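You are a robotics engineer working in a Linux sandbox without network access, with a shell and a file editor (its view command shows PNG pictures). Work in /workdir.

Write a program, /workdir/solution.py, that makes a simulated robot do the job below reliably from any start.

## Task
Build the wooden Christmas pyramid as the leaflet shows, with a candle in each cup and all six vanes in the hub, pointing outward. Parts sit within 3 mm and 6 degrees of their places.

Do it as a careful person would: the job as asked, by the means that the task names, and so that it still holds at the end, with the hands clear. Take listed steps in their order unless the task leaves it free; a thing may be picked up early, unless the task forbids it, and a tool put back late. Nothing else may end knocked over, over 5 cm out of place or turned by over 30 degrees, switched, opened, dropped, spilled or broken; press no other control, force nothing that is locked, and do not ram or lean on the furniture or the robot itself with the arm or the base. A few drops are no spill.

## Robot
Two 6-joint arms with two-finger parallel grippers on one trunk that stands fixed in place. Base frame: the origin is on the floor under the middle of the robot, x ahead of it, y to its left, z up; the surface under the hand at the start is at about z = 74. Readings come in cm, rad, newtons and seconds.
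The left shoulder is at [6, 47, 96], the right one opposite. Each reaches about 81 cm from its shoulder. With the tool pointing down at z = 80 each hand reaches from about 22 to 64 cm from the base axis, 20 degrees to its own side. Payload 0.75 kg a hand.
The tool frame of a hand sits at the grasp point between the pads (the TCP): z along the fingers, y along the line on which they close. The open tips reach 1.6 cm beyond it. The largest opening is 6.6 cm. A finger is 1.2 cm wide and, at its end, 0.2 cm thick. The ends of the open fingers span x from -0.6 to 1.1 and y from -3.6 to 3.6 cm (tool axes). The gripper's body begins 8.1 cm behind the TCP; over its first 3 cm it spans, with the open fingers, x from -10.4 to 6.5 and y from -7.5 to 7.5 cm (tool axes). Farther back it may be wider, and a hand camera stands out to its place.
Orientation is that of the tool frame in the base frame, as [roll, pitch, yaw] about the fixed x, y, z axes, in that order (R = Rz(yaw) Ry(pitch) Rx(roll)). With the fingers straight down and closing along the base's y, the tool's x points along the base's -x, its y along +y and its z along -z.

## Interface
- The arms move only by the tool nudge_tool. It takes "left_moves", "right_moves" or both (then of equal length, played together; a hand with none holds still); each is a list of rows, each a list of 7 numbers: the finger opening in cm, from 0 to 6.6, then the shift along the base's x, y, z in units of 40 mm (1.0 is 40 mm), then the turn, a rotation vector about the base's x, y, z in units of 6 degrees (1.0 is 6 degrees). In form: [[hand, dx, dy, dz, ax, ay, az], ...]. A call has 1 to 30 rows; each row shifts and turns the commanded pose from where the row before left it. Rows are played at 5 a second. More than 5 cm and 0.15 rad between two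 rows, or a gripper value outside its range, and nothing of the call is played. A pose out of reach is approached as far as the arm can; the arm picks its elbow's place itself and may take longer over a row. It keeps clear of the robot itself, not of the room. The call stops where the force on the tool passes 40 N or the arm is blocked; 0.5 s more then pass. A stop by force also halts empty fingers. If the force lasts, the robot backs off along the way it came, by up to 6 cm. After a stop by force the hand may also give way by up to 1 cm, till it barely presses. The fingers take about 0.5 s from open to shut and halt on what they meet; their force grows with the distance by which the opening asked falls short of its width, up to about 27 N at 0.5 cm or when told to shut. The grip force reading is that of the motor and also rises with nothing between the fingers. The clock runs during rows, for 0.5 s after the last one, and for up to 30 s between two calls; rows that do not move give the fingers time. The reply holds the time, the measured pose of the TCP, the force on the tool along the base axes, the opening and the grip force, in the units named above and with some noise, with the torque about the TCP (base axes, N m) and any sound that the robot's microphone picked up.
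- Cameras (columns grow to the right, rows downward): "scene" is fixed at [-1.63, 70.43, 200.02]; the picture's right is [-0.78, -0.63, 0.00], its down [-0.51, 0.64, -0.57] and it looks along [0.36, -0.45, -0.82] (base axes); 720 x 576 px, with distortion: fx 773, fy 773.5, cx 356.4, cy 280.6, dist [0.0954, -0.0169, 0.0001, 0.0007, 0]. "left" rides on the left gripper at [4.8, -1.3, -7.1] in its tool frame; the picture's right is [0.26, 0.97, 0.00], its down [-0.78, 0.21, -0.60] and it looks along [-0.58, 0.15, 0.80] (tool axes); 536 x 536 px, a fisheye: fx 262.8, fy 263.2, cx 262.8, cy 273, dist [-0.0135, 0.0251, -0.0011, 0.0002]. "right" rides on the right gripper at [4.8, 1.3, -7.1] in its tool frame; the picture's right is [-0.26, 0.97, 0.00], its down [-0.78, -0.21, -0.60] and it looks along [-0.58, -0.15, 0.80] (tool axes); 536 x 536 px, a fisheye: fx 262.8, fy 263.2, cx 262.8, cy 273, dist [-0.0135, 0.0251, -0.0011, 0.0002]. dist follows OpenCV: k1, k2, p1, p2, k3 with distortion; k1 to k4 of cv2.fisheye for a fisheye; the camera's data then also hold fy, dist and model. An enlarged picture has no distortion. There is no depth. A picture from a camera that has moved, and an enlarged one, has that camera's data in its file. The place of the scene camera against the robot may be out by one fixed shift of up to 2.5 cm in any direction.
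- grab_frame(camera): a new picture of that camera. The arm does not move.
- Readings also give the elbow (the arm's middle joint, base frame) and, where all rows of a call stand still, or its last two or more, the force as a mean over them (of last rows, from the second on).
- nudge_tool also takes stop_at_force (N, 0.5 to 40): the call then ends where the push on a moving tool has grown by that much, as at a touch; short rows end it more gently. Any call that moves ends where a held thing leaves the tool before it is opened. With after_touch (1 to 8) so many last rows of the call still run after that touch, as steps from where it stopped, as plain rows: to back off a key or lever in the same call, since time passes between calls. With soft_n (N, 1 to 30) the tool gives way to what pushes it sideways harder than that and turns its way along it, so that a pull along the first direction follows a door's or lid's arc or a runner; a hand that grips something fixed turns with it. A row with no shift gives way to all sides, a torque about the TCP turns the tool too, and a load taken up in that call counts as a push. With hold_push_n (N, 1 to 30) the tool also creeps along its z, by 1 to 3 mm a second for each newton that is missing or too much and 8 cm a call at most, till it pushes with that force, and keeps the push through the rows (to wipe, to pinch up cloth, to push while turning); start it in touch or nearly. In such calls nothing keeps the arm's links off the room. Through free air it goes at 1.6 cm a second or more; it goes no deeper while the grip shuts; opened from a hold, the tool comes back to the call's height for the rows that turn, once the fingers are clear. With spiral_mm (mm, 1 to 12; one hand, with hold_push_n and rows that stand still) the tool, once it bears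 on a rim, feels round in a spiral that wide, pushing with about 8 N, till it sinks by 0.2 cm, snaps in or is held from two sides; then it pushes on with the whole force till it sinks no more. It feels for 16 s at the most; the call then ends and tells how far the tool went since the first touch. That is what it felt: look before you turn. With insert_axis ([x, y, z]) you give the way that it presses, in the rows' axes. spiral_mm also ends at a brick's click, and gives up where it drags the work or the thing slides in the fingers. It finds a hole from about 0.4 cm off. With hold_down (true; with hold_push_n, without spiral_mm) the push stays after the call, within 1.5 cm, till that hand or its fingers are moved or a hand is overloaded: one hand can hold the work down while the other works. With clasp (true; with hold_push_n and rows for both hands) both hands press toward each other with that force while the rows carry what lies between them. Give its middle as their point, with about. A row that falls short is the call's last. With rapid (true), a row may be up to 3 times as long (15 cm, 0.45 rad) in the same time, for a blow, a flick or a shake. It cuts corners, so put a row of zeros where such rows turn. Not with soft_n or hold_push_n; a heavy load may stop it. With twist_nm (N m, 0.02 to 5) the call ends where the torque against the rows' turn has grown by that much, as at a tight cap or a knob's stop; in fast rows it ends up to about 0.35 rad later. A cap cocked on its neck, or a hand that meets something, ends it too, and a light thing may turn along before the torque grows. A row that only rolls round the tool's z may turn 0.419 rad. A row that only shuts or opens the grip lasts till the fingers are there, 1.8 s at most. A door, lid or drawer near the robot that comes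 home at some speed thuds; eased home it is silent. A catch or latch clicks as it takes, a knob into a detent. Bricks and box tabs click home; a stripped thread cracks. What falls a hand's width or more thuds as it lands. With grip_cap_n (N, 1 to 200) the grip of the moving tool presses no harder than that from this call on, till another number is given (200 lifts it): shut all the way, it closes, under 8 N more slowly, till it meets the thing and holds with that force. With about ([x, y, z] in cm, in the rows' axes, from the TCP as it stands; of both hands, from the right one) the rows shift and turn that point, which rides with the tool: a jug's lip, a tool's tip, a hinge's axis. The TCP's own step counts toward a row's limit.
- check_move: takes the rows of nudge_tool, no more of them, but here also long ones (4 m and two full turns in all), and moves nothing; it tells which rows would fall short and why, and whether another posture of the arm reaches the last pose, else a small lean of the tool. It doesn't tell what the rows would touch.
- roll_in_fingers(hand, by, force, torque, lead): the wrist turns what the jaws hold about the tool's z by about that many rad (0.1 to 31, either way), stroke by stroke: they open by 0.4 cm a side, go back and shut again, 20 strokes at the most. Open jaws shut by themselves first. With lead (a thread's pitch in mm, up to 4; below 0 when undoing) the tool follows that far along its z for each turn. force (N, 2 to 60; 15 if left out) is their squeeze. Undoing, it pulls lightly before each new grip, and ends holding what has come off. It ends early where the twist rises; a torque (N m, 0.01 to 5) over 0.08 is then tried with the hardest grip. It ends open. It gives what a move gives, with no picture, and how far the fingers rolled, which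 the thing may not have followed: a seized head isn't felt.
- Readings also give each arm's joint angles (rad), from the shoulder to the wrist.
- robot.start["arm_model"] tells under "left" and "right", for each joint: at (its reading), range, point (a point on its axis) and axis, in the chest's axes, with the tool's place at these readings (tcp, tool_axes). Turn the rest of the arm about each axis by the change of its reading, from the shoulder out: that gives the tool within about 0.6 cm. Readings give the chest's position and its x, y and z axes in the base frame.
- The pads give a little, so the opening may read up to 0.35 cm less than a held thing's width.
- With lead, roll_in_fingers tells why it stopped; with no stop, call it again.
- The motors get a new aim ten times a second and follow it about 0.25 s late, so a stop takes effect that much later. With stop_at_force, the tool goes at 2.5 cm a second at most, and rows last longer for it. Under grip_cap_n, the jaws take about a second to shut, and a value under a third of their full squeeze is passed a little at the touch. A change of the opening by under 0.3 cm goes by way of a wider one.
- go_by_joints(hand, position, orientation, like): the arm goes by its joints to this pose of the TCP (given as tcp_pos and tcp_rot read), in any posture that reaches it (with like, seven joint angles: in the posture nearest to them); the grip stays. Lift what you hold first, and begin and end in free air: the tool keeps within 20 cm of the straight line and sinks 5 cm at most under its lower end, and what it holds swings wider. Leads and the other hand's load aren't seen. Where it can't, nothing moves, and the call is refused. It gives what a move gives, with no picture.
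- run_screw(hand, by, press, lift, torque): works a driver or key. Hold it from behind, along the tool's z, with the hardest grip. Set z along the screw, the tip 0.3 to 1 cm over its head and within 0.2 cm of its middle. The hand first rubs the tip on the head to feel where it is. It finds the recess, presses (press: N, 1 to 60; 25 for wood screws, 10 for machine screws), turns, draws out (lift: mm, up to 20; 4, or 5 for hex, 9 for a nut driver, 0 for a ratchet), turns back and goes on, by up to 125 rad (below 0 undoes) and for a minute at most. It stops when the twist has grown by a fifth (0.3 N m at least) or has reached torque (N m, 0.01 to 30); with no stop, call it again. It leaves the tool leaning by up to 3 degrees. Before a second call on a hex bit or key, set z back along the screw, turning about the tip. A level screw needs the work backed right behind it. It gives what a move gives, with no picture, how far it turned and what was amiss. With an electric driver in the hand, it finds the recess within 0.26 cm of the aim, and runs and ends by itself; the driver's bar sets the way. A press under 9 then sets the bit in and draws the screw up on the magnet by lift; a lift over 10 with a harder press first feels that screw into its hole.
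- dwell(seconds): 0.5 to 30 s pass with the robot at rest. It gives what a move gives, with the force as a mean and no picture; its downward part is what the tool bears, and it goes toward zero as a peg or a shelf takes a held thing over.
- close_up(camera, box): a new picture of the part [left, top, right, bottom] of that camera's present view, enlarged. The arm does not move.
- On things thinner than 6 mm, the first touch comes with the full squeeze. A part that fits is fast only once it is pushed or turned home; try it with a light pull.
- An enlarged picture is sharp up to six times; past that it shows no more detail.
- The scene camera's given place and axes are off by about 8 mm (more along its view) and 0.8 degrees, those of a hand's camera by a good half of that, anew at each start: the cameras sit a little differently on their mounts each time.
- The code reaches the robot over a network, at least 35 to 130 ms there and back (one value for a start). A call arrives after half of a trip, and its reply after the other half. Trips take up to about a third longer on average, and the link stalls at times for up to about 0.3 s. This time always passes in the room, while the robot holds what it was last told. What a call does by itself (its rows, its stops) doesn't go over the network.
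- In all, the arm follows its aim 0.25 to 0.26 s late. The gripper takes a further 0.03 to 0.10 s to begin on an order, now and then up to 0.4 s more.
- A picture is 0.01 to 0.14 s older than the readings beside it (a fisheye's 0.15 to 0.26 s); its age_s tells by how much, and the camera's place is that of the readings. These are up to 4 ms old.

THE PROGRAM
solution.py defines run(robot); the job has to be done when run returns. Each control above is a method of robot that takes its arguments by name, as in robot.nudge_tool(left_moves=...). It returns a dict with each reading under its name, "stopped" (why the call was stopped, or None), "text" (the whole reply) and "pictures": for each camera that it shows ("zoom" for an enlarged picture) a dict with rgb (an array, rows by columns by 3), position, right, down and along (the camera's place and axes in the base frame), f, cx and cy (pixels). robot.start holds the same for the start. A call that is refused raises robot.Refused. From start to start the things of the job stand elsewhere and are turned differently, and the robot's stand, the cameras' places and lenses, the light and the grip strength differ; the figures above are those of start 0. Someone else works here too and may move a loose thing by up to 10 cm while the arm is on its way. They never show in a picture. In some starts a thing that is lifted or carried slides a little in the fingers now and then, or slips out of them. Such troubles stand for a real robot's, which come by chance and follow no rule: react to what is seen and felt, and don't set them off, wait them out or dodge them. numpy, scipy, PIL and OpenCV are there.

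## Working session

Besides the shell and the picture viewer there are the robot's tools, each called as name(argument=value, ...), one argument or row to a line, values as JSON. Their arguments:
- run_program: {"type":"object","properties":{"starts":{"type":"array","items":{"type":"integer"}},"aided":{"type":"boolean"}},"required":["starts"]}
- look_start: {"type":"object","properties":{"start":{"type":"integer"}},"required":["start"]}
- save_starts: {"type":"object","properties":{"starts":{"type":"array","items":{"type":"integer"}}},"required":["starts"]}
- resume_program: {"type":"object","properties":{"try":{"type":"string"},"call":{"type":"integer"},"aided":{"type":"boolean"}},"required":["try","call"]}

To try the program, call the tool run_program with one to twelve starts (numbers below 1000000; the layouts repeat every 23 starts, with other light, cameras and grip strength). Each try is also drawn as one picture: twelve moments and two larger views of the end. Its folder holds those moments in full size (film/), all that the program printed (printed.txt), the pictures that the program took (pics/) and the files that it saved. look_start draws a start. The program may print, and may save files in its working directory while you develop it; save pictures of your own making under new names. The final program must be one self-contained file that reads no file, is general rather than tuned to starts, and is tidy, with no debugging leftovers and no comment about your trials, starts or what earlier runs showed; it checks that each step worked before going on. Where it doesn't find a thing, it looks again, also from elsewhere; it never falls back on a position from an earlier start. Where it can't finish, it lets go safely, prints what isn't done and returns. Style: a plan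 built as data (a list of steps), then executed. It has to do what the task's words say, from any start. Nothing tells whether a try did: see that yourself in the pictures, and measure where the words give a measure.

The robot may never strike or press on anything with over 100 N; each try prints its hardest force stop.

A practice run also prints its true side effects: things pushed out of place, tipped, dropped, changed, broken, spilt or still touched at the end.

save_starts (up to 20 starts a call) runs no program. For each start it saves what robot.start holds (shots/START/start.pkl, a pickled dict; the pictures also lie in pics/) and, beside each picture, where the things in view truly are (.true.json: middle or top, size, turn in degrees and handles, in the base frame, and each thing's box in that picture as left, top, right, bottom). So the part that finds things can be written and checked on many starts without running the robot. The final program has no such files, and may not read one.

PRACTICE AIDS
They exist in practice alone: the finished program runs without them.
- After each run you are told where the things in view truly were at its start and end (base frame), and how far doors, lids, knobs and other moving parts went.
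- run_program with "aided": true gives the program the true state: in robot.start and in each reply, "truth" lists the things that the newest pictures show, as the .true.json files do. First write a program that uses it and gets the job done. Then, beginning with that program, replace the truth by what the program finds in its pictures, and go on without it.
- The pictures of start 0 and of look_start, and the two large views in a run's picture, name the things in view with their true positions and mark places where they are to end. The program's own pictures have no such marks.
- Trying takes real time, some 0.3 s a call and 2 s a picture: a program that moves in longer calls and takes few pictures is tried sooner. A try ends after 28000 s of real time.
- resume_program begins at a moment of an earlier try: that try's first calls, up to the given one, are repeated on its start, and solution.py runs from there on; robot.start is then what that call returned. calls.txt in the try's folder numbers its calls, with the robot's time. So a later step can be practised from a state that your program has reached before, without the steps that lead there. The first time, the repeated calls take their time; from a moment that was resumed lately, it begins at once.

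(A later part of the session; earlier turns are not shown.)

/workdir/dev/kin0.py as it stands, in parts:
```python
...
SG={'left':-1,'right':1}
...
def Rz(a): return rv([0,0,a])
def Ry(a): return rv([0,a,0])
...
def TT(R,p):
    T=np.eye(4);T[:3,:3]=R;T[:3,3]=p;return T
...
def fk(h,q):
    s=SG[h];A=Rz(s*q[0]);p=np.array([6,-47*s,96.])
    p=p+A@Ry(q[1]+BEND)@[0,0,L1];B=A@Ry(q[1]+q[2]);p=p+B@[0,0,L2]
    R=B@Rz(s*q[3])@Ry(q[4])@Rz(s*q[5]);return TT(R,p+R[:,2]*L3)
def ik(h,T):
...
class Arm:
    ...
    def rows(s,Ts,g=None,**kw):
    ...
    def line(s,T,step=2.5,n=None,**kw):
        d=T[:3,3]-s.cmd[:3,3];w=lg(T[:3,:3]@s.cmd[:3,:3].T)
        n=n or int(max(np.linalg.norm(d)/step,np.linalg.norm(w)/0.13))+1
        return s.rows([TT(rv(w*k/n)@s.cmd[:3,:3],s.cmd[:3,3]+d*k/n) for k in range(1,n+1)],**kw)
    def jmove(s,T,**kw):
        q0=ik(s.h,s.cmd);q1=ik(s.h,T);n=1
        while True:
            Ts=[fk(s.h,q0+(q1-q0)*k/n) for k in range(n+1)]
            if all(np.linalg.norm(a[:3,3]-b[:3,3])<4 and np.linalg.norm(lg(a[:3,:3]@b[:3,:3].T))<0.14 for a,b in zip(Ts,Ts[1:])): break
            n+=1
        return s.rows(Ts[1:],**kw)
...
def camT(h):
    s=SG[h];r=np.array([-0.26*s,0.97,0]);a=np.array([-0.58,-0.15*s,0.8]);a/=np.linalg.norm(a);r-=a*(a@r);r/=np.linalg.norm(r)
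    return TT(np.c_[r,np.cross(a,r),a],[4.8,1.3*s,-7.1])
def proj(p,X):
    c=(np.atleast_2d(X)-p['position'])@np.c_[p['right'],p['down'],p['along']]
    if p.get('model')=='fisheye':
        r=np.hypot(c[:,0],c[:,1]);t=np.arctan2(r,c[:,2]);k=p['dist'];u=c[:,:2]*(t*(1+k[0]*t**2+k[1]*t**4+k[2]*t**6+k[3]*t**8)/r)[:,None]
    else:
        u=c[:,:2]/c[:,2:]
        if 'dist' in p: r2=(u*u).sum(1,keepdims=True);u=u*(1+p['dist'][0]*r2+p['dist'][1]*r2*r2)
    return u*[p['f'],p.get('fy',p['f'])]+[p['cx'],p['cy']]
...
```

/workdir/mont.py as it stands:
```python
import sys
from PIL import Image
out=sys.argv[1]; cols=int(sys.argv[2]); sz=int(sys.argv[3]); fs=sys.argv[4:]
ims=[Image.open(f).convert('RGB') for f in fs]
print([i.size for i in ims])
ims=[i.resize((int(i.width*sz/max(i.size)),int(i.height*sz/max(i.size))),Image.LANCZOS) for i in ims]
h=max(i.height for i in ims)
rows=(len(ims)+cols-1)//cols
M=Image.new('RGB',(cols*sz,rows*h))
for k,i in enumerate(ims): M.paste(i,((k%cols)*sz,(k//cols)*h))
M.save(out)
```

```bash
cd /workdir; head -75 runs/005_start0/printed.txt | cut -c1-400 | sed 's/dq mrad//'
```

```text
/workdir/runs/005_start0 1797944171.0602655 [{'name': 'pyramid base', 'centre': [51.9, 6.3, 83.0], 'size': [22.0, 22.0, 18.1], 'yaw': -102.0, 'tilt': 0, 'foot_top_z': [74.0, 92.1]}] ['stopped', 'text', 't', 'left_tcp_pos', 'left_tcp_rot', 'left_force', 'left_moment', 'left_gripper_width', 'left_gripper_force', 'left_joint angles', 'left_elbow', 'right_tcp_pos', 'right_tcp_rot', 'right_force', 'rig
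fk [ 32.088  14.729 100.321] [ 32.09  14.75 100.38] [0.89  0.211 1.485 0.002 1.465 0.885] [0.89  0.213 1.484 0.002 1.466 0.885]
t: 1.8
left_tcp_pos: [49.96, 14.89, 102.2]
left_tcp_rot: [-3.14, 0.747, 2.545]
left_force: [4.6, -4.0, 0.3]
left_moment: [0.04, 0.04, 0.04]
left_gripper_width: 6.61
left_gripper_force: 0.0
left_joint angles: [0.641, 0.201, 0.0, 1.618, -0.051, 0.579, 0.073]
left_elbow: [15.79, 39.94, 123.85]
right_tcp_pos: [32.8, -12.98, 103.79]
right_tcp_rot: [-3.129, -0.012, -3.136]
right_force: [1.5, 0.8, 1.5]
right_moment: [-0.09, 0.01, -0.07]
right_gripper_width: 6.61
right_gripper_force: 0.0
right_joint angles: [0.902, 0.267, 0.0, 1.29, 0.002, 1.602, 0.897]
right_elbow: [14.63, -36.35, 123.51]
chest position: [0.0, -0.0, 96.0]
chest axes: [[1.0, 0.0, 0.0], [0.0, 1.0, 0.0], [0.0, 0.0, 1.0]] ['stopped', 'text', 't', 'left_tcp_pos', 'left_tcp_rot', 'left_force', 'left_moment', 'left_gripper_width', 'left_gripper_force', 'left_joint angles', 'left_elbow', 'right_tcp_pos', 'right_tcp_rot', 'right_force', 'right_moment', 'right_gripper_width', 'right_gripper_force', 'right_joint angles', 'right_elbow', 'chest position', 'ches
go t 1.8 cmd [ 50.  15. 104.] pos [ 49.96  14.89 102.2 ]  [ 2. 30.  3. -0.  8.  3.] F [4.6, -4.0, 0.3] 171.8
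zero t 2.5 cmd [ 50.  15. 104.] pos [ 49.96  14.88 102.22]  [ 2. 28.  3. -0.  7.  3.] F [5.0, -3.5, -0.6] 172.1
[]
zero10 t 5.1 cmd [ 50.  15. 104.] pos [ 49.95  14.9  102.23]  [ 2. 28.  5. -0.  7.  3.] F [3.7, -3.4, 0.1] 172.9
0 1 t 5.8 cmd [ 50.1  15.  104. ] pos [ 49.94  14.89 102.23]  [ 4. 25.  9. -0.  6.  2.] F [1.6, -2.2, -0.9] 173.5
0 1 t 6.6 cmd [ 50.2  15.  104. ] pos [ 49.94  14.89 102.24]  [ 5. 22. 12. -0.  6.  5.] F [1.6, -1.7, -0.4] 173.8
0 1 t 7.3 cmd [ 50.3  15.  104. ] pos [ 49.95  14.9  102.25]  [ 7. 20. 16. -0.  5.  6.] F [-0.5, -0.6, -1.4] 174.1
0 1 t 8.1 cmd [ 50.4  15.  104. ] pos [ 50.03  15.   102.27]  [ 4. 17. 19.  1.  4.  4.] F [-1.0, 0.8, -1.6] 174.4
0 1 t 8.8 cmd [ 50.5  15.  104. ] pos [ 50.07  15.03 102.35]  [ 3. 14. 19.  1.  3.  2.] F [-3.3, 2.2, -1.3] 174.7
0 1 t 9.6 cmd [ 50.6  15.  104. ] pos [ 50.18  14.97 102.61]  [ 5. 12. 18.  1.  3.  5.] F [-3.0, 1.3, -1.5] 175.0
0 1 t 10.4 cmd [ 50.7  15.  104. ] pos [ 50.28  14.95 102.83]  [ 5.  9. 14.  0.  6.  5.] F [-5.4, 2.0, -1.2] 175.3
0 1 t 11.1 cmd [ 50.8  15.  104. ] pos [ 50.32  15.   102.84]  [ 5.  7. 18.  0.  5.  5.] F [-4.6, 2.5, -1.3] 175.9
0 -1 t 11.9 cmd [ 50.7  15.  104. ] pos [ 50.33  15.   102.84]  [ 3.  9. 14.  2.  6.  3.] F [-4.2, 2.4, -0.1] 176.2
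0 -1 t 12.6 cmd [ 50.6  15.  104. ] pos [ 50.34  15.02 102.84]  [ 2. 12. 11.  4.  7. -0.] F [0.3, 0.7, -0.1] 176.5
0 -1 t 13.4 cmd [ 50.5  15.  104. ] pos [ 50.36  15.04 102.84]  [ 0. 14.  7.  3.  8. -3.] F [0.5, 0.8, -0.4] 176.8
0 -1 t 14.1 cmd [ 50.4  15.  104. ] pos [ 50.37  15.05 102.84]  [-1. 17.  3.  5.  9. -5.] F [3.1, -1.8, 1.6] 177.1
0 -1 t 14.9 cmd [ 50.3  15.  104. ] pos [ 50.37  15.05 102.83]  [-2. 20. -0.  7.  8. -8.] F [1.4, -0.7, 0.5] 177.4
0 -1 t 15.7 cmd [ 50.2  15.  104. ] pos [ 50.33  15.07 102.67]  [-4. 22. -1.  5.  7. -9.] F [4.2, -1.0, 0.5] 177.7
0 -1 t 16.4 cmd [ 50.1  15.  104. ] pos [ 50.28  15.15 102.53]  [-5. 25.  2.  5.  6. -9.] F [5.0, -2.7, 1.3] 178.3
0 -1 t 17.2 cmd [ 50.  15. 104.] pos [ 50.19  15.14 102.36]  [-5. 28.  1.  4.  7. -7.] F [5.3, -2.3, 0.7] 178.6
0 -1 t 17.9 cmd [ 49.9  15.  104. ] pos [ 50.09  15.12 102.23]  [-5. 30.  1.  4.  6. -7.] F [6.0, -3.1, 0.2] 178.9
0 -1 t 18.7 cmd [ 49.8  15.  104. ] pos [ 50.04  15.12 102.17]  [-5. 31.  1.  4.  7. -6.] F [6.0, -4.1, -0.2] 179.2
1 1 t 19.4 cmd [ 49.8  15.1 104. ] pos [ 50.01  15.13 102.2 ]  [-3. 31.  0.  1.  8. -2.] F [5.8, -3.5, 0.6] 179.5
1 1 t 20.2 cmd [ 49.8  15.2 104. ] pos [ 49.88  15.2  102.12]  [-1. 30.  5. -1.  5.  1.] F [5.3, -3.8, 0.2] 179.8
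1 1 t 20.9 cmd [ 49.8  15.3 104. ] pos [ 49.84  15.18 102.12]  [ 1. 31.  2.  0.  6.  5.] F [4.9, -4.6, 0.0] 180.1
1 1 t 21.7 cmd [ 49.8  15.4 104. ] pos [ 49.79  15.19 102.14]  [ 3. 31.  1.  1.  6.  4.] F [4.7, -5.2, 1.2] 180.8
1 1 t 22.5 cmd [ 49.8  15.5 104. ] pos [ 49.8   15.26 102.15]  [ 3. 31. -0.  4.  7.  1.] F [4.4, -4.9, -0.5] 181.1
1 1 t 23.2 cmd [ 49.8  15.6 104. ] pos [ 49.78  15.42 102.1 ]  [ 2. 32.  3.  4.  5. -0.] F [4.5, -5.0, 1.3] 181.4
1 1 t 24.0 cmd [ 49.8  15.7 104. ] pos [ 49.75  15.58 102.14]  [ 0. 30.  4.  6.  6. -2.] F [5.9, -4.1, 0.4] 181.7
1 1 t 24.7 cmd [ 49.8  15.8 104. ] pos [ 49.77  15.63 102.15]  [ 2. 31.  3.  4.  6. -2.] F [4.2, -3.2, -0.7] 182.0
1 -1 t 25.5 cmd [ 49.8  15.7 104. ] pos [ 49.79  15.68 102.24]  [-1. 27.  6.  6.  6. -6.] F [4.4, -3.7, 0.6] 182.4
1 -1 t 26.2 cmd [ 49.8  15.6 104. ] pos [ 49.81  15.71 102.25]  [-3. 25.  8.  6.  5. -9.] F [1.8, -0.6, 0.6] 182.8
1 -1 t 27.0 cmd [ 49.8  15.5 104. ] pos [ 49.8   15.71 102.26]  [ -5.  23.  11.   9.   4. -13.] F [2.3, -1.3, -0.6] 183.7
1 -1 t 27.8 cmd [ 49.8  15.4 104. ] pos [ 49.8   15.71 102.27]  [ -6.  21.  13.   7.   3. -10.] F [1.9, -0.1, -2.1] 184.2
1 -1 t 28.5 cmd [ 49.8  15.3 104. ] pos [ 49.76  15.65 102.28]  [-6. 19. 16.  5.  3. -9.] F [-0.1, 0.3, -2.2] 184.7
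1 -1 t 29.3 cmd [ 49.8  15.2 104. ] pos [ 49.73  15.59 102.26]  [ -6.  18.  19.   6.   2. -10.] F [0.1, 1.2, -1.3] 185.1
1 -1 t 30.0 cmd [ 49.8  15.1 104. ] pos [ 49.7   15.52 102.29]  [-6. 16. 19.  7.  3. -9.] F [-1.5, 1.9, -2.2] 185.6
1 -1 t 30.9 cmd [ 49.8  15.  104. ] pos [ 49.68  15.4  102.41]  [ -7.  14.  20.   6.   2. -10.] F [-1.6, 2.8, -1.5] 186.1
1 -1 t 31.6 cmd [ 49.8  14.9 104. ] pos [ 49.69  15.29 102.52]  [-5. 12. 19.  6.  1. -9.] F [-3.6, 3.6, -1.7] 186.6
1 -1 t 32.4 cmd [ 49.8  14.8 104. ] pos [ 49.67  15.23 102.69]  [-5. 10. 18.  4.  1. -8.] F [-3.9, 3.6, -1.2] 187.7
2 1 t 33.1 cmd [ 49.8  14.8 104.1] pos [ 49.66  15.22 102.71]  [-5. 11. 20.  4.  0. -8.] F [-3.7, 4.2, -1.8] 188.1
2 1 t 33.9 cmd [ 49.8  14.8 104.2] pos [ 49.72  15.16 102.89]  [-5. 11. 15.  3.  2. -7.] F [-3.7, 4.0, -2.0] 188.4
2 1 t 34.6 cmd [ 49.8  14.8 104.3] pos [ 49.68  15.15 102.91]  [-5. 12. 16.  3.  5. -7.] F [-2.9, 3.9, -1.4] 188.7
2 1 t 35.4 cmd [ 49.8  14.8 104.4] pos [ 49.68  15.14 102.93]  [-4. 13. 18.  3.  2. -7.] F [-2.5, 3.3, -2.1] 189.0
2 1 t 36.1 cmd [ 49.8  14.8 104.5] pos [ 49.71  15.13 103.02]  [-4. 13. 17.  3.  4. -6.] F [-3.4, 2.8, -1.8] 189.3
2 1 t 36.9 cmd [ 49.8  14.8 104.6] pos [ 49.68  15.11 103.05]  [-4. 14. 18.  2.  4. -4.] F [-2.6, 2.6, -2.4] 189.6
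2 1 t 37.7 cmd [ 49.8  14.8 104.7] pos [ 49.64  15.12 103.03]  [-4. 15. 19.  2.  2. -4.] F [-3.4, 1.8, -2.5] 190.2
2 1 t 38.4 cmd [ 49.8  14.8 104.8] pos [ 49.68  15.09 103.21]  [-4. 15. 16.  2.  3. -3.] F [-2.8, 3.3, -2.4] 190.5
2 -1 t 39.2 cmd [ 49.8  14.8 104.7] pos [ 49.71  15.07 103.27]  [-4. 15. 12.  2.  7. -4.] F [-2.3, 1.4, -0.5] 190.9
2 -1 t 39.9 cmd [ 49.8  14.8 104.6] pos [ 49.73  15.06 103.29]  [-4. 14.  9.  2. 10. -4.] F [-2.5, 2.2, -0.4] 191.2
2 -1 t 40.7 cmd [ 49.8  14.8 104.5] pos [ 49.79  15.01 103.4 ]  [-4. 13.  7.  1.  7. -4.] F [0.1, 0.5, 1.4] 191.5
2 -1 t 41.5 cmd [ 49.8  14.8 104.4] pos [ 49.79  15.01 103.39]  [-4. 13.  4.  1. 10. -5.] F [0.3, -0.3, 1.3] 191.8
2 -1 t 42.2 cmd [ 49.8  14.8 104.3] pos [ 49.83  14.96 103.44]  [-4. 14.  2.  1.  8. -5.] F [0.3, -1.0, 1.5] 192.1
2 -1 t 43.0 cmd [ 49.8  14.8 104.2] pos [ 49.87  14.92 103.45]  [-4. 13.  1.  1.  8. -5.] F [0.8, -0.2, 1.3] 192.8
```

```bash
cd /workdir && cat dev/kin0.py - > solution.py <<'E'
def run(robot):
    a=Arm(robot,'left');h='left'
    T=TT(Rz(-0.6)@Ry(np.radians(140)),[50,15,104])
    q0=ik(h,T)
    r=robot.go_by_joints(hand='left',position=list(T[:3,3]),orientation=list(Rot.from_matrix(T[:3,:3]).as_euler('xyz')),like=list(np.insert(ik('left',T),2,0)))
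    a.last=r;a.cmd=T.copy()
    D=np.array([5.5,11,9.5,5,4,8])*1e-3
    rng=np.random.default_rng(0)
    for j in range(2):
      for sg in (1,-1):
        a.rows([fk(h,q0-sg*D*k) for k in [1,2,3,4,4,3.5,3,2.5,2,1.5,1,.5,0]]);print('band',sg,1000*(ik(h,a.T)-q0))
    for per,n,a0,a1 in [(1,16,4,1),(1,16,2.5,1),(2,8,2,0.8),(2,12,1.6,0.8),(3,8,1.5,0.8)]:
        E=[];P=[];t=time.time()
        for k in range(8):
            q=q0+rng.normal(size=6)*0.004
            a.rows([fk(h,q+D*3*rng.choice([-1,1],6))]*2)
            s=rng.choice([-1,1],6)
            Ts=[]
            for i,am in enumerate(np.linspace(a0,a1,n)): Ts+=[fk(h,q+D*np.array([1,1,-1,1,1,1])*am*(-1)**i)]*per
            a.rows(Ts+[fk(h,q)])
            E.append(1000*(ik(h,a.T)-q));P.append(10*(a.T[:3,3]-a.cmd[:3,3]))
        print(per,n,a0,a1,'mean',np.mean(E,0),'sd',np.std(E,0),'pos mm',np.mean(P,0),np.std(P,0),a.last['left_force'],(time.time()-t)/8)
E
```

```text
(no output)
```

run_program(
  starts=[0,23],
)

```text
start 0: the program ran to its end; ended at 237 s after 85 calls; force stops 0; side effects: none; picture: runs/006_start0/film.png
truly, at the start (base frame, cm): pyramid base middle [51.9, 6.3, 83.0], turned -102.0 degrees; small red candle middle [35.3, 35.8, 78.1], turned -97.0 degrees; small red candle middle [34.8, 31.8, 78.1], turned -97.0 degrees; small red candle middle [34.3, 27.9, 78.1], turned -97.0 degrees; small red candle middle [33.8, 23.9, 78.1], turned -97.0 degrees; carousel spindle middle [43.1, 35.7, 83.4], turned -73.0 degrees; turned fir middle [60.2, 24.9, 78.0], turned -69.0 degrees; red crossbar middle [69.0, 39.8, 74.6], turned 152.0 degrees; fan hub middle [55.5, -17.7, 76.6], turned -89.0 degrees; fan vane middle [41.2, -11.1, 76.6], turned -2.0 degrees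; fan vane middle [41.1, -16.1, 76.6], turned -2.0 degrees; fan vane middle [58.9, -28.5, 75.0], turned 35.0 degrees; fan vane middle [31.7, -28.4, 75.9], turned -62.0 degrees; fan vane middle [47.2, -30.5, 75.0], turned -23.0 degrees; fan vane middle [46.9, -46.0, 75.0], turned 50.0 degrees; candle block middle [34.6, 29.9, 75.0], turned -97.0 degrees
truly, at the end (base frame, cm): pyramid base middle [51.9, 6.3, 83.0], turned -102.0 degrees; small red candle middle [35.3, 35.8, 78.1], turned -97.0 degrees; small red candle middle [34.8, 31.8, 78.1], turned -97.0 degrees; small red candle middle [34.3, 27.9, 78.1], turned -97.0 degrees; small red candle middle [33.8, 23.9, 78.1], turned -97.0 degrees; carousel spindle middle [43.1, 35.7, 83.4], turned -73.0 degrees; turned fir middle [60.2, 24.9, 78.0], turned -69.0 degrees; red crossbar middle [69.0, 39.8, 74.6], turned 152.0 degrees; fan hub middle [55.5, -17.7, 76.6], turned -89.0 degrees; fan vane middle [41.2, -11.1, 76.6], turned -2.0 degrees; fan vane middle [41.1, -16.1, 76.6], turned -2.0 degrees; fan vane middle [58.9, -28.5, 75.0], turned 35.0 degrees; fan vane middle [31.7, -28.4, 75.9], turned -62.0 degrees; fan vane middle [47.2, -30.5, 75.0], turned -23.0 degrees; fan vane middle [46.9, -46.0, 75.0], turned 50.0 degrees; vane block middle [36.6, -23.5, 75.3], turned -92.0 degrees
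band 1 [-4.872  9.563  1.585 -0.195  4.962 -9.264]
band -1 [ 3.23  26.025 24.17   1.716 -2.115  7.551]
band 1 [-3.271  8.481  0.584 -1.79   5.106 -6.853]
band -1 [ 2.932 29.205 21.571  4.698  3.225 -2.092]
1 16 4 1 mean [ 0.031 18.615 12.208 -6.236  3.06   3.267] sd [1.208 2.052 2.759 3.659 1.696 4.042] pos mm [ -0.869   1.656 -15.595] [0.645 0.722 1.209] [1.4, 0.4, -0.7] 2.250444769859314
1 16 2.5 1 mean [-0.127 18.535 12.93  -5.674  2.642  3.155] sd [0.756 2.023 1.396 2.641 2.526 2.805] pos mm [ -0.938   1.717 -15.814] [0.368 0.508 1.517] [0.6, 0.6, -0.2] 2.191457688808441
2 8 2 0.8 mean [-0.37  18.741 13.695 -3.049  0.075 -0.64 ] sd [1.349 1.96  2.106 2.855 2.956 3.873] pos mm [ -0.875   1.389 -15.941] [0.399 0.645 1.066] [1.2, -0.4, -1.2] 2.1705040633678436
2 12 1.6 0.8 mean [-1.166 16.223 11.462 -0.897  4.057 -1.637] sd [1.595 1.587 1.673 4.484 3.515 4.522] pos mm [ -1.04    1.731 -14.146] [0.755 0.521 0.599] [0.2, 0.6, -1.2] 2.7889958918094635
3 8 1.5 0.8 mean [-0.638 16.68  12.967 -3.988  3.345  0.124] sd [1.211 1.726 4.052 3.707 3.557 3.724] pos mm [ -1.096   1.917 -14.905] [0.661 0.537 1.37 ] [-3.2, 2.6, -1.7] 3.014109194278717

start 23: the program ran to its end; ended at 238 s after 85 calls; force stops 0; side effects: none; picture: runs/006_start23/film.png
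truly, at the start (base frame, cm): pyramid base middle [51.9, 6.3, 83.0], turned -102.0 degrees; small red candle middle [35.3, 35.8, 78.1], turned -97.0 degrees; small red candle middle [34.8, 31.8, 78.1], turned -97.0 degrees; small red candle middle [34.3, 27.9, 78.1], turned -97.0 degrees; small red candle middle [33.8, 23.9, 78.1], turned -97.0 degrees; carousel spindle middle [43.1, 35.7, 83.4], turned -73.0 degrees; turned fir middle [60.2, 24.9, 78.0], turned -69.0 degrees; red crossbar middle [69.0, 39.8, 74.6], turned 152.0 degrees; fan hub middle [55.5, -17.7, 76.6], turned -89.0 degrees; fan vane middle [41.2, -11.1, 76.6], turned -2.0 degrees; fan vane middle [41.1, -16.1, 76.6], turned -2.0 degrees; fan vane middle [58.9, -28.5, 75.0], turned 35.0 degrees; fan vane middle [31.7, -28.4, 75.9], turned -62.0 degrees; fan vane middle [47.2, -30.5, 75.0], turned -23.0 degrees; fan vane middle [46.9, -46.0, 75.0], turned 50.0 degrees; candle block middle [34.6, 29.9, 75.0], turned -97.0 degrees
truly, at the end (base frame, cm): pyramid base middle [51.9, 6.3, 83.0], turned -102.0 degrees; small red candle middle [35.3, 35.8, 78.1], turned -97.0 degrees; small red candle middle [34.8, 31.8, 78.1], turned -97.0 degrees; small red candle middle [34.3, 27.9, 78.1], turned -97.0 degrees; small red candle middle [33.8, 23.9, 78.1], turned -97.0 degrees; carousel spindle middle [43.1, 35.7, 83.4], turned -73.0 degrees; turned fir middle [60.2, 24.9, 78.0], turned -69.0 degrees; red crossbar middle [69.0, 39.8, 74.6], turned 152.0 degrees; fan hub middle [55.5, -17.7, 76.6], turned -89.0 degrees; fan vane middle [41.2, -11.1, 76.6], turned -2.0 degrees; fan vane middle [41.1, -16.1, 76.6], turned -2.0 degrees; fan vane middle [58.9, -28.5, 75.0], turned 35.0 degrees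; fan vane middle [31.7, -28.4, 75.9], turned -62.0 degrees; fan vane middle [47.2, -30.5, 75.0], turned -23.0 degrees; fan vane middle [46.9, -46.0, 75.0], turned 50.0 degrees; candle block middle [34.6, 29.9, 75.0], turned -97.0 degrees
band 1 [-3.037  8.298  5.581 -2.232  0.305 -6.215]
band -1 [ 3.443 28.802 15.824 -1.4    2.592  9.942]
band 1 [-4.791  5.225  8.42  -3.333 -1.457 -8.273]
band -1 [ 5.77  29.508 14.66  -4.569 10.209 10.197]
1 16 4 1 mean [ 0.214 18.294 14.152 -4.979 -0.482  3.518] sd [1.712 2.061 2.515 1.952 2.566 4.673] pos mm [ -0.944   1.356 -15.808] [0.534 0.654 1.25 ] [1.7, -0.5, -0.5] 2.259336680173874
1 16 2.5 1 mean [ 0.623 18.547 12.508 -5.195  2.187  3.967] sd [1.165 1.8   2.384 4.828 2.145 4.483] pos mm [ -1.088   1.242 -15.589] [0.709 0.379 1.061] [0.3, 0.5, -1.5] 2.0123748779296875
2 8 2 0.8 mean [-0.696 16.007 15.388 -3.922  2.394 -0.778] sd [1.7   1.309 3.057 3.38  1.516 4.95 ] pos mm [ -1.425   2.176 -15.441] [0.643 0.754 1.404] [-2.3, 3.1, -1.5] 2.1052524745464325
2 12 1.6 0.8 mean [-1.656 16.866 14.005 -2.367 -0.119 -4.072] sd [1.605 1.088 3.036 2.841 2.172 4.983] pos mm [ -0.665   1.993 -15.033] [0.743 0.667 0.888] [1.4, 0.2, -0.9] 2.7324166893959045
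3 8 1.5 0.8 mean [-1.52  16.663 15.827 -2.124 -0.447 -3.056] sd [2.081 1.247 3.75  4.665 4.293 4.929] pos mm [ -0.996   2.104 -15.63 ] [1.008 1.029 0.985] [2.6, -0.7, 0.9] 3.0119882225990295
```

```bash
cd /workdir && ls -l --time-style=full-iso runs/006_start*/solution.py runs/006_start*/printed.txt; cat >> dev/kin0.py <<'E'
def goto(a,T,it=2):
    q=ik(a.h,T)
    if q is None: print('unreach',T);return
    a.jmove(T);fix(a,T,it)
def fix(a,T,it=2):
    for k in range(it):
        C=a.cmd.copy();C[:3,3]+=T[:3,3]-a.T[:3,3];C[:3,:3]=T[:3,:3]@a.T[:3,:3].T@C[:3,:3];a.line(C,n=2)
def shift(a,d,**kw):
    C=a.cmd.copy();C[:3,3]+=d;return a.line(C,**kw)
def lookT(h,c,t,up=0.35):
    c=np.array(c,float);z=t-c;z/=np.linalg.norm(z);x=np.array([0,0,-1.])-z*-z[2];x/=np.linalg.norm(x)
    R=np.c_[x,np.cross(z,x),z]@Ry(0.63-up)
    return TT(R,c-R@camT(h)[:3,3])
def zoom(robot,cam,X,rad,p=None):
    p=p or robot.grab_frame(camera=cam)['pictures'][cam]
    u=proj(p,np.array(X))[0];w=rad/np.linalg.norm(X-p['position'])*p['f']
    try: robot.close_up(camera=cam,box=[int(u[0]-w),int(u[1]-w),int(u[0]+w),int(u[1]+w)])
    except robot.Refused as e: print('ref',e)
    return p
E
cat dev/kin0.py - > solution.py <<'E'
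def run(robot):
    L=Arm(robot,'left');R=Arm(robot,'right')
    for a in (L,R): a.cmd[:3,:3]=Ry(np.pi);a.cmd[2,3]+=0.5
    A=np.array
    def down(h,p,yaw=None,t=0):
        az=np.arctan2(p[1]+47*SG[h],p[0]-6) if yaw is None else yaw
        return TT(Rz(az)@Ry(np.pi-t),p)
    shift(L,[0,0,6]);shift(R,[0,0,6])
    cs=[t['centre'] for t in robot.start['truth'] if 'small' in t['name']]
    for a,o,p,yaw,views in [(L,R,[49.2,41.6,90.5],None,[(-16,-14,6),(-13,-16,2),(2,2,3)]),(L,R,[55.5,20.8,80.5],None,[(-2.5,-2.5,5),(-15,-6.5,4)]),(L,R,[*cs[0][:2],80.5],None,[(-3,-3,4.5)]),
          (R,L,[46.5,-22.9,78.6],None,[(-2,-2,6),(-15,-4.5,6)]),(R,L,[37.0,-31.5,78.4],0,[(-1.5,-1.5,6),(-14,-2.5,2.5)])]:
        p=A(p);s=SG[a.h]
        goto(o,down(o.h,A([28,-47*SG[o.h]*0.7,108])),0)
        goto(a,down(a.h,A([*p[:2],99]),yaw,0.15),0)
        T=down(a.h,p+[0,0,6],yaw);goto(a,T)
        shift(a,[0,0,-5],step=1);fix(a,down(a.h,p,yaw))
        robot.grab_frame(camera=a.h)
        a.line(a.cmd,n=5,g=0);print(a.last[a.h+'_gripper_width'],a.last[a.h+'_gripper_force'])
        shift(a,[0,0,8]);robot.grab_frame(camera=a.h)
        P=A([30,-s*12,108.]);goto(a,down(a.h,P,yaw))
        for dz,tz,rad in views:
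            t=P+[0,0,tz]+([4,0,0] if yaw==0 and rad>3 else A([0,0,0]))
            goto(o,lookT(o.h,A([t[0]-(0 if yaw==0 else 4),P[1]+s*19,P[2]+dz]),t))
            o.line(o.cmd,n=2)
            zoom(robot,o.h,t,rad+1)
        goto(o,down(o.h,A([28,-47*SG[o.h]*0.7,108])),0)
        goto(a,down(a.h,p+[0,0,10],yaw));shift(a,[0,0,-9.5],step=1);a.line(a.cmd,n=3,g=6.6);shift(a,[-2,0,15])
E
```

```text
-rw-r--r-- 1 agent agent 1155 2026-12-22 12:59:06.579055291 +0000 runs/006_start0/printed.txt
-rw-r--r-- 1 agent agent 4396 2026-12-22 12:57:20.142802283 +0000 runs/006_start0/solution.py
-rw-r--r-- 1 agent agent 1157 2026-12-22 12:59:04.843055227 +0000 runs/006_start23/printed.txt
-rw-r--r-- 1 agent agent 4396 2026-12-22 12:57:20.509480031 +0000 runs/006_start23/solution.py
```

run_program(
  starts=[5],
  aided=true,
)

```text
start 5: the program crashed; ended at 160 s after 119 calls; force stops 0; side effects: pyr candle0 on the floor; picture: runs/007_start5/film.png
truly, at the start (base frame, cm): pyramid base middle [54.5, 0.4, 83.0], turned 19.0 degrees; small red candle middle [34.6, 28.9, 78.1], turned -84.0 degrees; small red candle middle [35.0, 25.0, 78.1], turned -84.0 degrees; small red candle middle [35.4, 21.0, 78.1], turned -84.0 degrees; small red candle middle [35.9, 17.0, 78.1], turned -84.0 degrees; carousel spindle middle [49.2, 41.6, 83.9], turned 66.0 degrees; turned fir middle [55.5, 20.8, 78.0], turned 65.0 degrees; red crossbar middle [70.9, 22.7, 74.6], turned -8.0 degrees; fan hub middle [46.5, -22.9, 76.6], turned 96.0 degrees; fan vane middle [33.3, -4.3, 75.0], turned 46.0 degrees; fan vane middle [59.8, -32.2, 75.0], turned -105.0 degrees; fan vane middle [31.6, -40.2, 75.0], turned -112.0 degrees; fan vane middle [41.2, -31.5, 76.6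], turned 0.0 degrees; fan vane middle [31.1, -26.7, 75.0], turned 75.0 degrees; fan vane middle [57.7, -42.9, 75.0], turned -23.0 degrees; candle block middle [35.2, 23.0, 75.0], turned -84.0 degrees
truly, at the end (base frame, cm): pyramid base middle [54.5, 0.4, 83.0], turned 19.0 degrees; small red candle middle [25.4, 19.7, 0.7], turned 73.0 degrees; small red candle middle [34.6, 25.1, 78.1], turned -81.0 degrees; small red candle middle [35.2, 21.1, 78.1], turned -82.0 degrees; small red candle middle [35.8, 17.2, 78.1], turned -82.0 degrees; carousel spindle middle [49.7, 41.1, 83.9], turned 68.0 degrees; turned fir middle [55.3, 20.5, 78.0], turned 68.0 degrees; red crossbar middle [70.9, 22.7, 74.6], turned -8.0 degrees; fan hub middle [45.8, -23.8, 76.6], turned 96.0 degrees; fan vane middle [33.3, -4.3, 75.0], turned 46.0 degrees; fan vane middle [59.8, -32.2, 75.0], turned -105.0 degrees; fan vane middle [31.6, -40.2, 75.0], turned -112.0 degrees; fan vane middle [41.2, -31.5, 76.6], turned 0.0 degrees; fan vane middle [31.1, -26.7, 75.0], turned 75.0 degrees; fan vane middle [57.7, -42.9, 75.0], turned -23.0 degrees; vane block middle [37.0, -29.0, 75.3], turned -90.0 degrees
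0.86 33.3
3.47 32.7
1.25 33.2
2.1 32.7
STOP t: 159.6
left_tcp_pos: [28.01, 33.02, 107.62]
left_tcp_rot: [3.14, -0.026, 2.571]
left_force: [1.9, -1.2, 0.8]
left_moment: [0.0, 0.12, -0.04]
left_gripper_width: 6.57
left_gripper_force: 0.1
left_joint angles: [0.567, -0.307, 0.0, 1.838, -0.002, 1.639, -0.005]
left_elbow: [3.23, 48.78, 126.51]
right_tcp_pos: [46.1, -22.85, 85.49]
right_tcp_rot: [3.138, -0.03, -2.602]
right_force: [1.4, 1.0, 2.5]
right_moment: [-0.04, 0.02, -0.05]
right_gripper_width: 0.01
right_gripper_force: 25.6
right_joint angles: [0.539, 0.538, 0.0, 1.491, 0.003, 1.145, -0.002]
right_elbow: [23.42, -36.69, 118.52]
right joints allow a turn about the tool's z of: [2.967, -2.967]
chest position: [-0.01, 0.01, 95.99]
chest axes: [[1.0, 0.0, 0.0], [0.0, 1.0, 0.0], [0.0, 0.0, 1.0]]
stopped in row 1 (right hand): the held thing left the tool; the commanded pose is now the measured one
Traceback (most recent call last):
  File "solution.py", line 103, in run
    P=A([30,-s*12,108.]);goto(a,down(a.h,P,yaw))
                         ~~~~^^^^^^^^^^^^^^^^^^^
  File "solution.py", line 68, in goto
    a.jmove(T);fix(a,T,it)
               ~~~^^^^^^^^
  File "solution.py", line 71, in fix
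    C=a.cmd.copy();C[:3,3]+=T[:3,3]-a.T[:3,3];C[:3,:3]=T[:3,:3]@a.T[:3,:3].T@C[:3,:3];a.line(C,n=2)
                                                                                      ~~~~~~^^^^^^^
  File "solution.py", line 43, in line
    return s.rows([TT(rv(w*k/n)@s.cmd[:3,:3],s.cmd[:3,3]+d*k/n) for k in range(1,n+1)],**kw)
           ~~~~~~^^^^^^^^^^^^^^^^^^^^^^^^^^^^^^^^^^^^^^^^^^^^^^^^^^^^^^^^^^^^^^^^^^^^^^^^^^^
  File "solution.py", line 37, in rows
    s.last=s.r.nudge_tool(**{s.h+'_moves':rows[i:i+30]},**kw)
           ~~~~~~~~~~~~~~^^^^^^^^^^^^^^^^^^^^^^^^^^^^^^^^^^^^
Refused: row 1 steps farther than a row can; nothing moved
```

```bash
cd /workdir; ls runs/007_start5/pics/*.png | xargs -n1 basename | tr '\n' ' '; python3 mont.py m.png 3 536 runs/007_start5/pics/*zoom.png; python3 mont.py m0.png 4 450 $(ls runs/007_start5/pics/*left.png | tail -n +2) $(ls runs/007_start5/pics/*right.png | tail -n +2 | sed -n '1p;4p;5p;6p;7p;8p')
```

```text
000_left.png 000_right.png 000_scene.png 013_left.png 016_left.png 026_right.png 027_zoom.png 033_right.png 034_zoom.png 040_right.png 041_zoom.png 061_left.png 065_left.png 074_right.png 075_zoom.png 081_right.png 082_zoom.png 103_left.png 107_left.png 116_right.png 117_zoom.png 136_right.png 140_right.png [(536, 536), (536, 536), (536, 536), (536, 536), (536, 536), (536, 536)]
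[(536, 536), (536, 536), (536, 536), (536, 536), (536, 536), (536, 536), (536, 536), (536, 536), (536, 536), (536, 536), (536, 536), (536, 536)]
```

View /workdir/m.png

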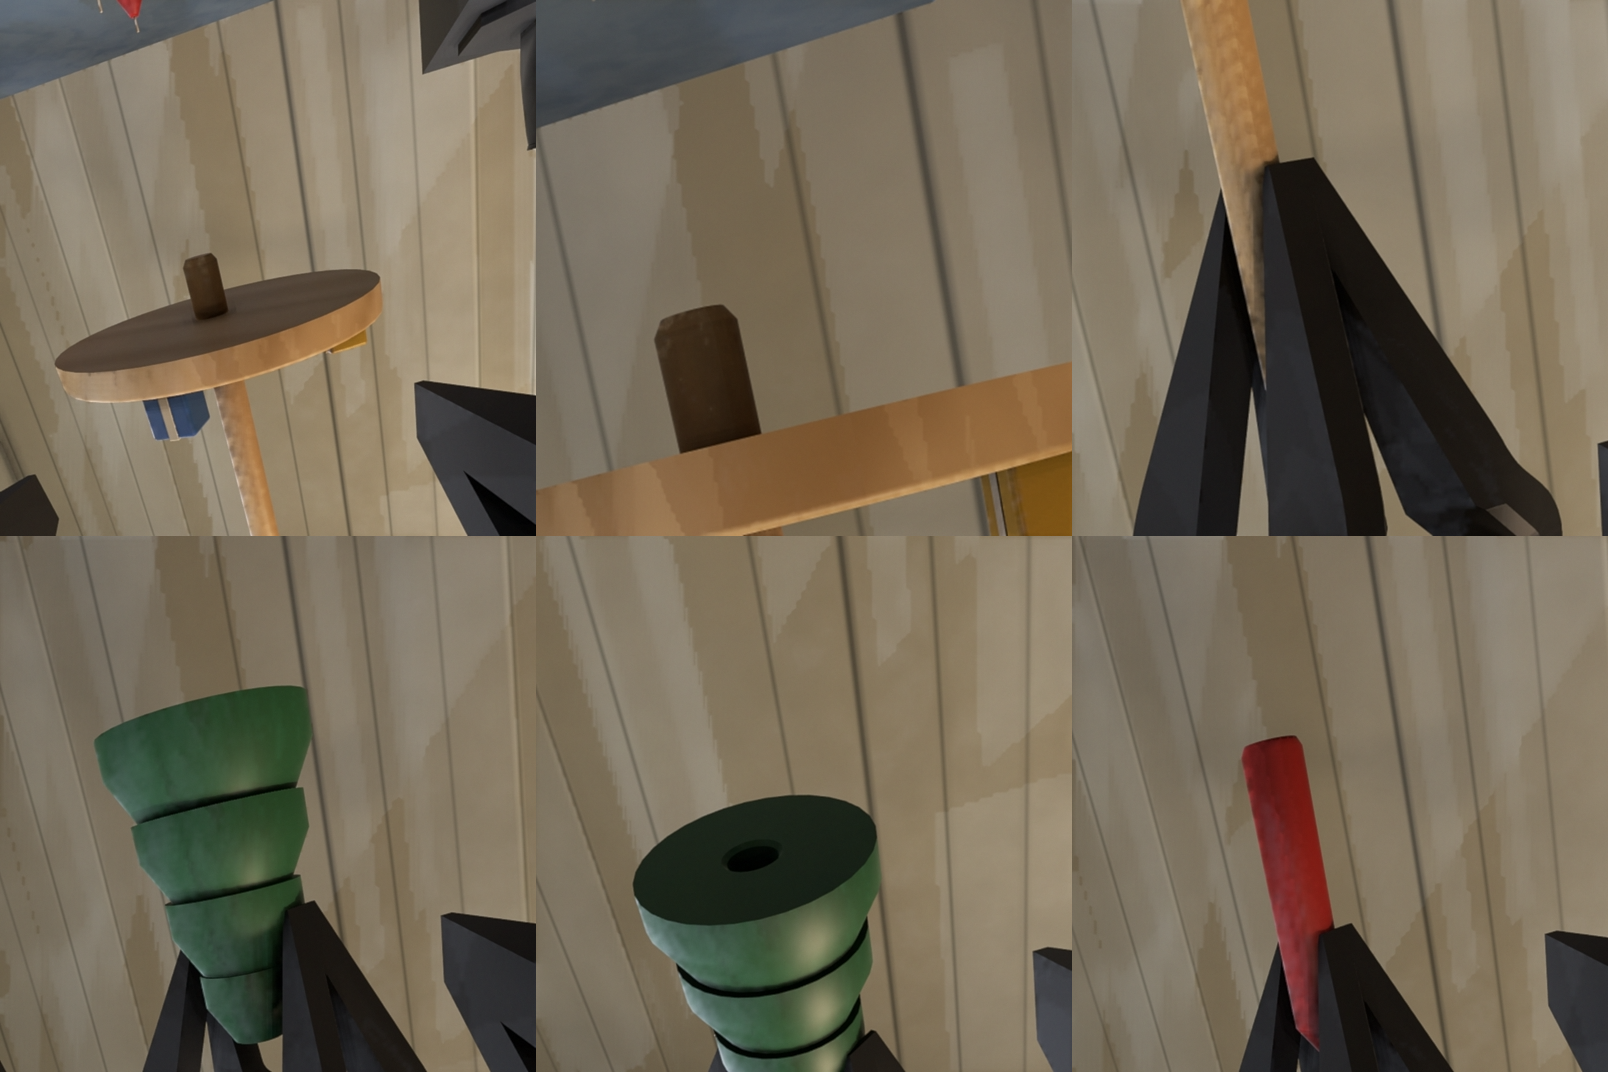

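View /workdir/m0.png

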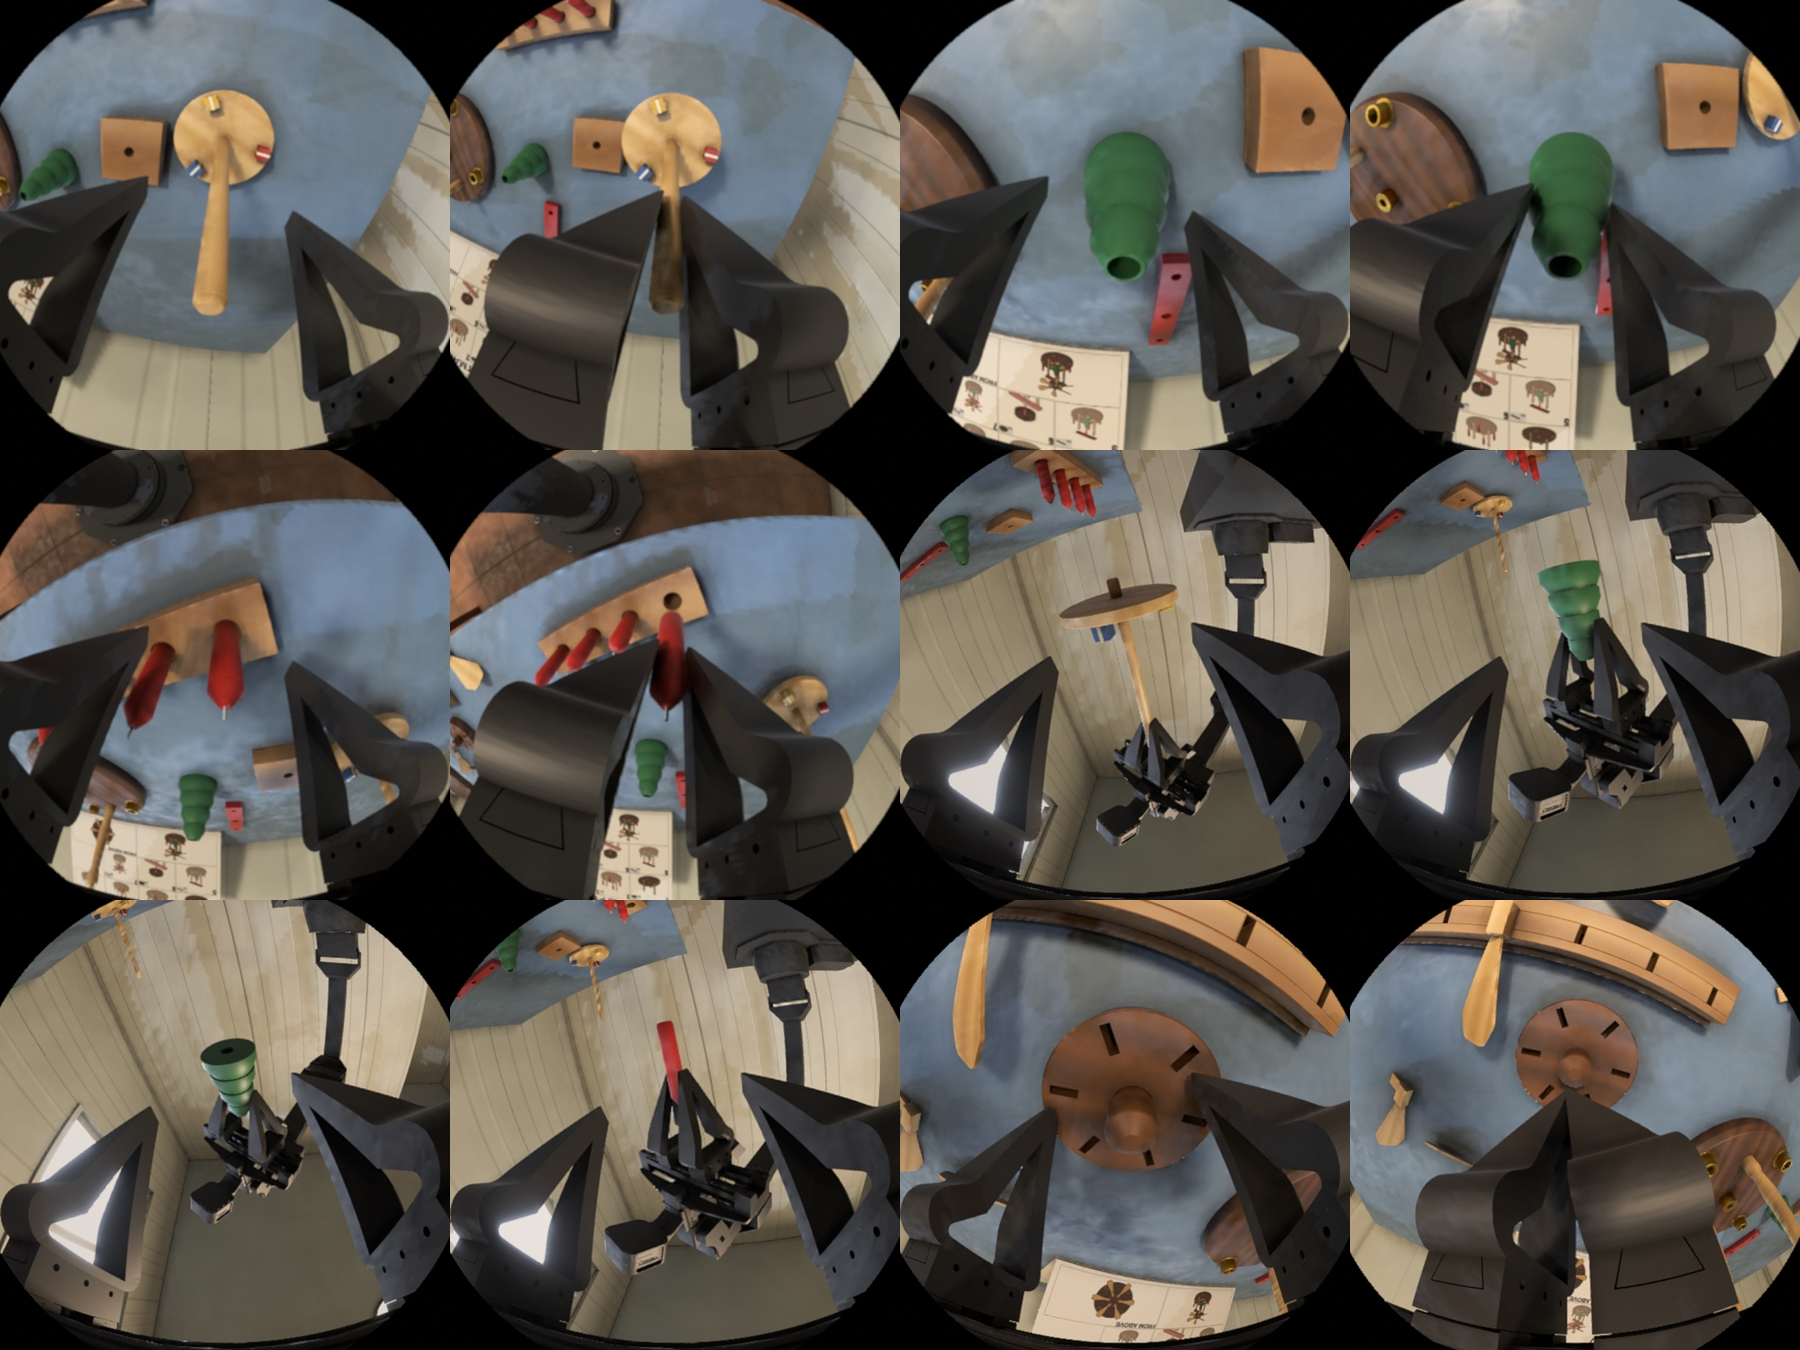

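```bash
cd /workdir && cat dev/kin0.py - > solution.py <<'E'
import json
def run(robot):
    L=Arm(robot,'left');R=Arm(robot,'right')
    for a in (L,R): a.cmd[:3,:3]=Ry(np.pi);a.cmd[2,3]+=0.5
    A=np.array
    def down(h,p,yaw=None,t=0):
        az=np.arctan2(p[1]+47*SG[h],p[0]-6) if yaw is None else yaw
        return TT(Rz(az)@Ry(np.pi-t),p)
    shift(L,[0,0,6]);shift(R,[0,0,6])
    park=A([1.2,-1.1,2.6,0,0.7,0])
    for a in (L,R): a.jmove(fk(a.h,park))
    print(a.last['text'])
    r=robot.grab_frame(camera='scene');p=r['pictures']['scene'];tr=r['truth']
    json.dump(tr,open('truth.json','w'))
    for t in tr:
        c=A(t['centre'])
        if 'small' in t['name']: continue
        if 'base' in t['name']:
            base=t
            zoom(robot,'scene',c-[0,0,3],14,p);zoom(robot,'scene',c-[0,0,7],10,p);zoom(robot,'scene',c+[0,0,5],8,p)
        else: zoom(robot,'scene',c,max(t['size'])/2+0.5,p)
    hub=[t for t in tr if 'hub' in t['name']][0]
    if abs(hub['centre'][0]-46.5)>0.1: return
    def view(o,t,az,el,d,rads):
        t=A(t,float);c=t+d*A([np.cos(np.radians(az))*np.cos(np.radians(el)),np.sin(np.radians(az))*np.cos(np.radians(el)),np.sin(np.radians(el))])
        goto(o,lookT(o.h,c,t,0.45),1);o.line(o.cmd,n=2);p=None
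        for rad in rads: p=zoom(robot,o.h,t,rad,p)
    view(R,[41.2,-31.5,77],-120,50,16,[7])
    view(R,[41.2,-31.5,77],-90,25,16,[7])
    view(R,[41.2,-31.5,77],-170,85,16,[7])
    view(R,[41.2,-31.5,77],170,35,16,[6])
    view(R,[46.5,-22.9,76],-150,80,15,[6.5])
    view(R,[57.7,-42.9,75],-170,85,15,[7])
    view(R,[57.7,-42.9,75],160,35,16,[6])
    view(R,[31.6,-40.2,75],180,85,15,[7])
    view(L,[54.5,0.4,80],140,50,28,[15,7])
    view(L,[54.5,0.4,86],120,25,28,[13,8])
    view(L,[70.9,22.7,75],165,55,20,[9])
    goto(L,down('left',A([28,30,108])),0)
    for a,o,p,yaw,views in [(R,L,[47.1,-22.3,78.8],None,[(-2,-2,6),(-15,-4.5,6)]),(R,L,[37.6,-31.0,78.4],0,[(-1.5,-1.5,6),(-1.5,-1.5,2),(-14,-2.5,2.5)])]:
        p=A(p);s=SG[a.h]
        goto(a,down(a.h,A([*p[:2],99]),yaw,0.15),0)
        T=down(a.h,p+[0,0,6],yaw);goto(a,T)
        shift(a,[0,0,-5],step=1);fix(a,down(a.h,p,yaw))
        robot.close_up(camera=a.h,box=[130,110,400,380])
        a.line(a.cmd,n=5,g=0);print(a.last[a.h+'_gripper_width'],a.last[a.h+'_gripper_force'])
        shift(a,[0,0,8]);robot.close_up(camera=a.h,box=[130,110,400,380])
        P=A([30,-s*12,108.]);goto(a,down(a.h,P,yaw))
        for dz,tz,rad in views:
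            t=P+[0,0,tz]+([4,0,0] if yaw==0 and rad>3 else A([0,0,0]))
            goto(o,lookT(o.h,A([t[0]-(0 if yaw==0 else 4),P[1]+s*19,P[2]+dz]),t))
            o.line(o.cmd,n=2)
            zoom(robot,o.h,t,rad+1)
        if yaw==0:
            t=P+[0,0,-1.5]
            goto(o,lookT(o.h,P+[0,19,-1.5],t))
            for yw in (0.8,1.57,-0.8,-1.57):
                goto(a,down(a.h,P,yw));zoom(robot,o.h,t,4)
            return
        goto(o,down(o.h,A([28,-47*SG[o.h]*0.7,108])),0)
        goto(a,down(a.h,p+[0,0,10],yaw));shift(a,[0,0,-9.5],step=1);a.line(a.cmd,n=3,g=6.6);shift(a,[-2,0,15])
E
```

```text
(no output)
```

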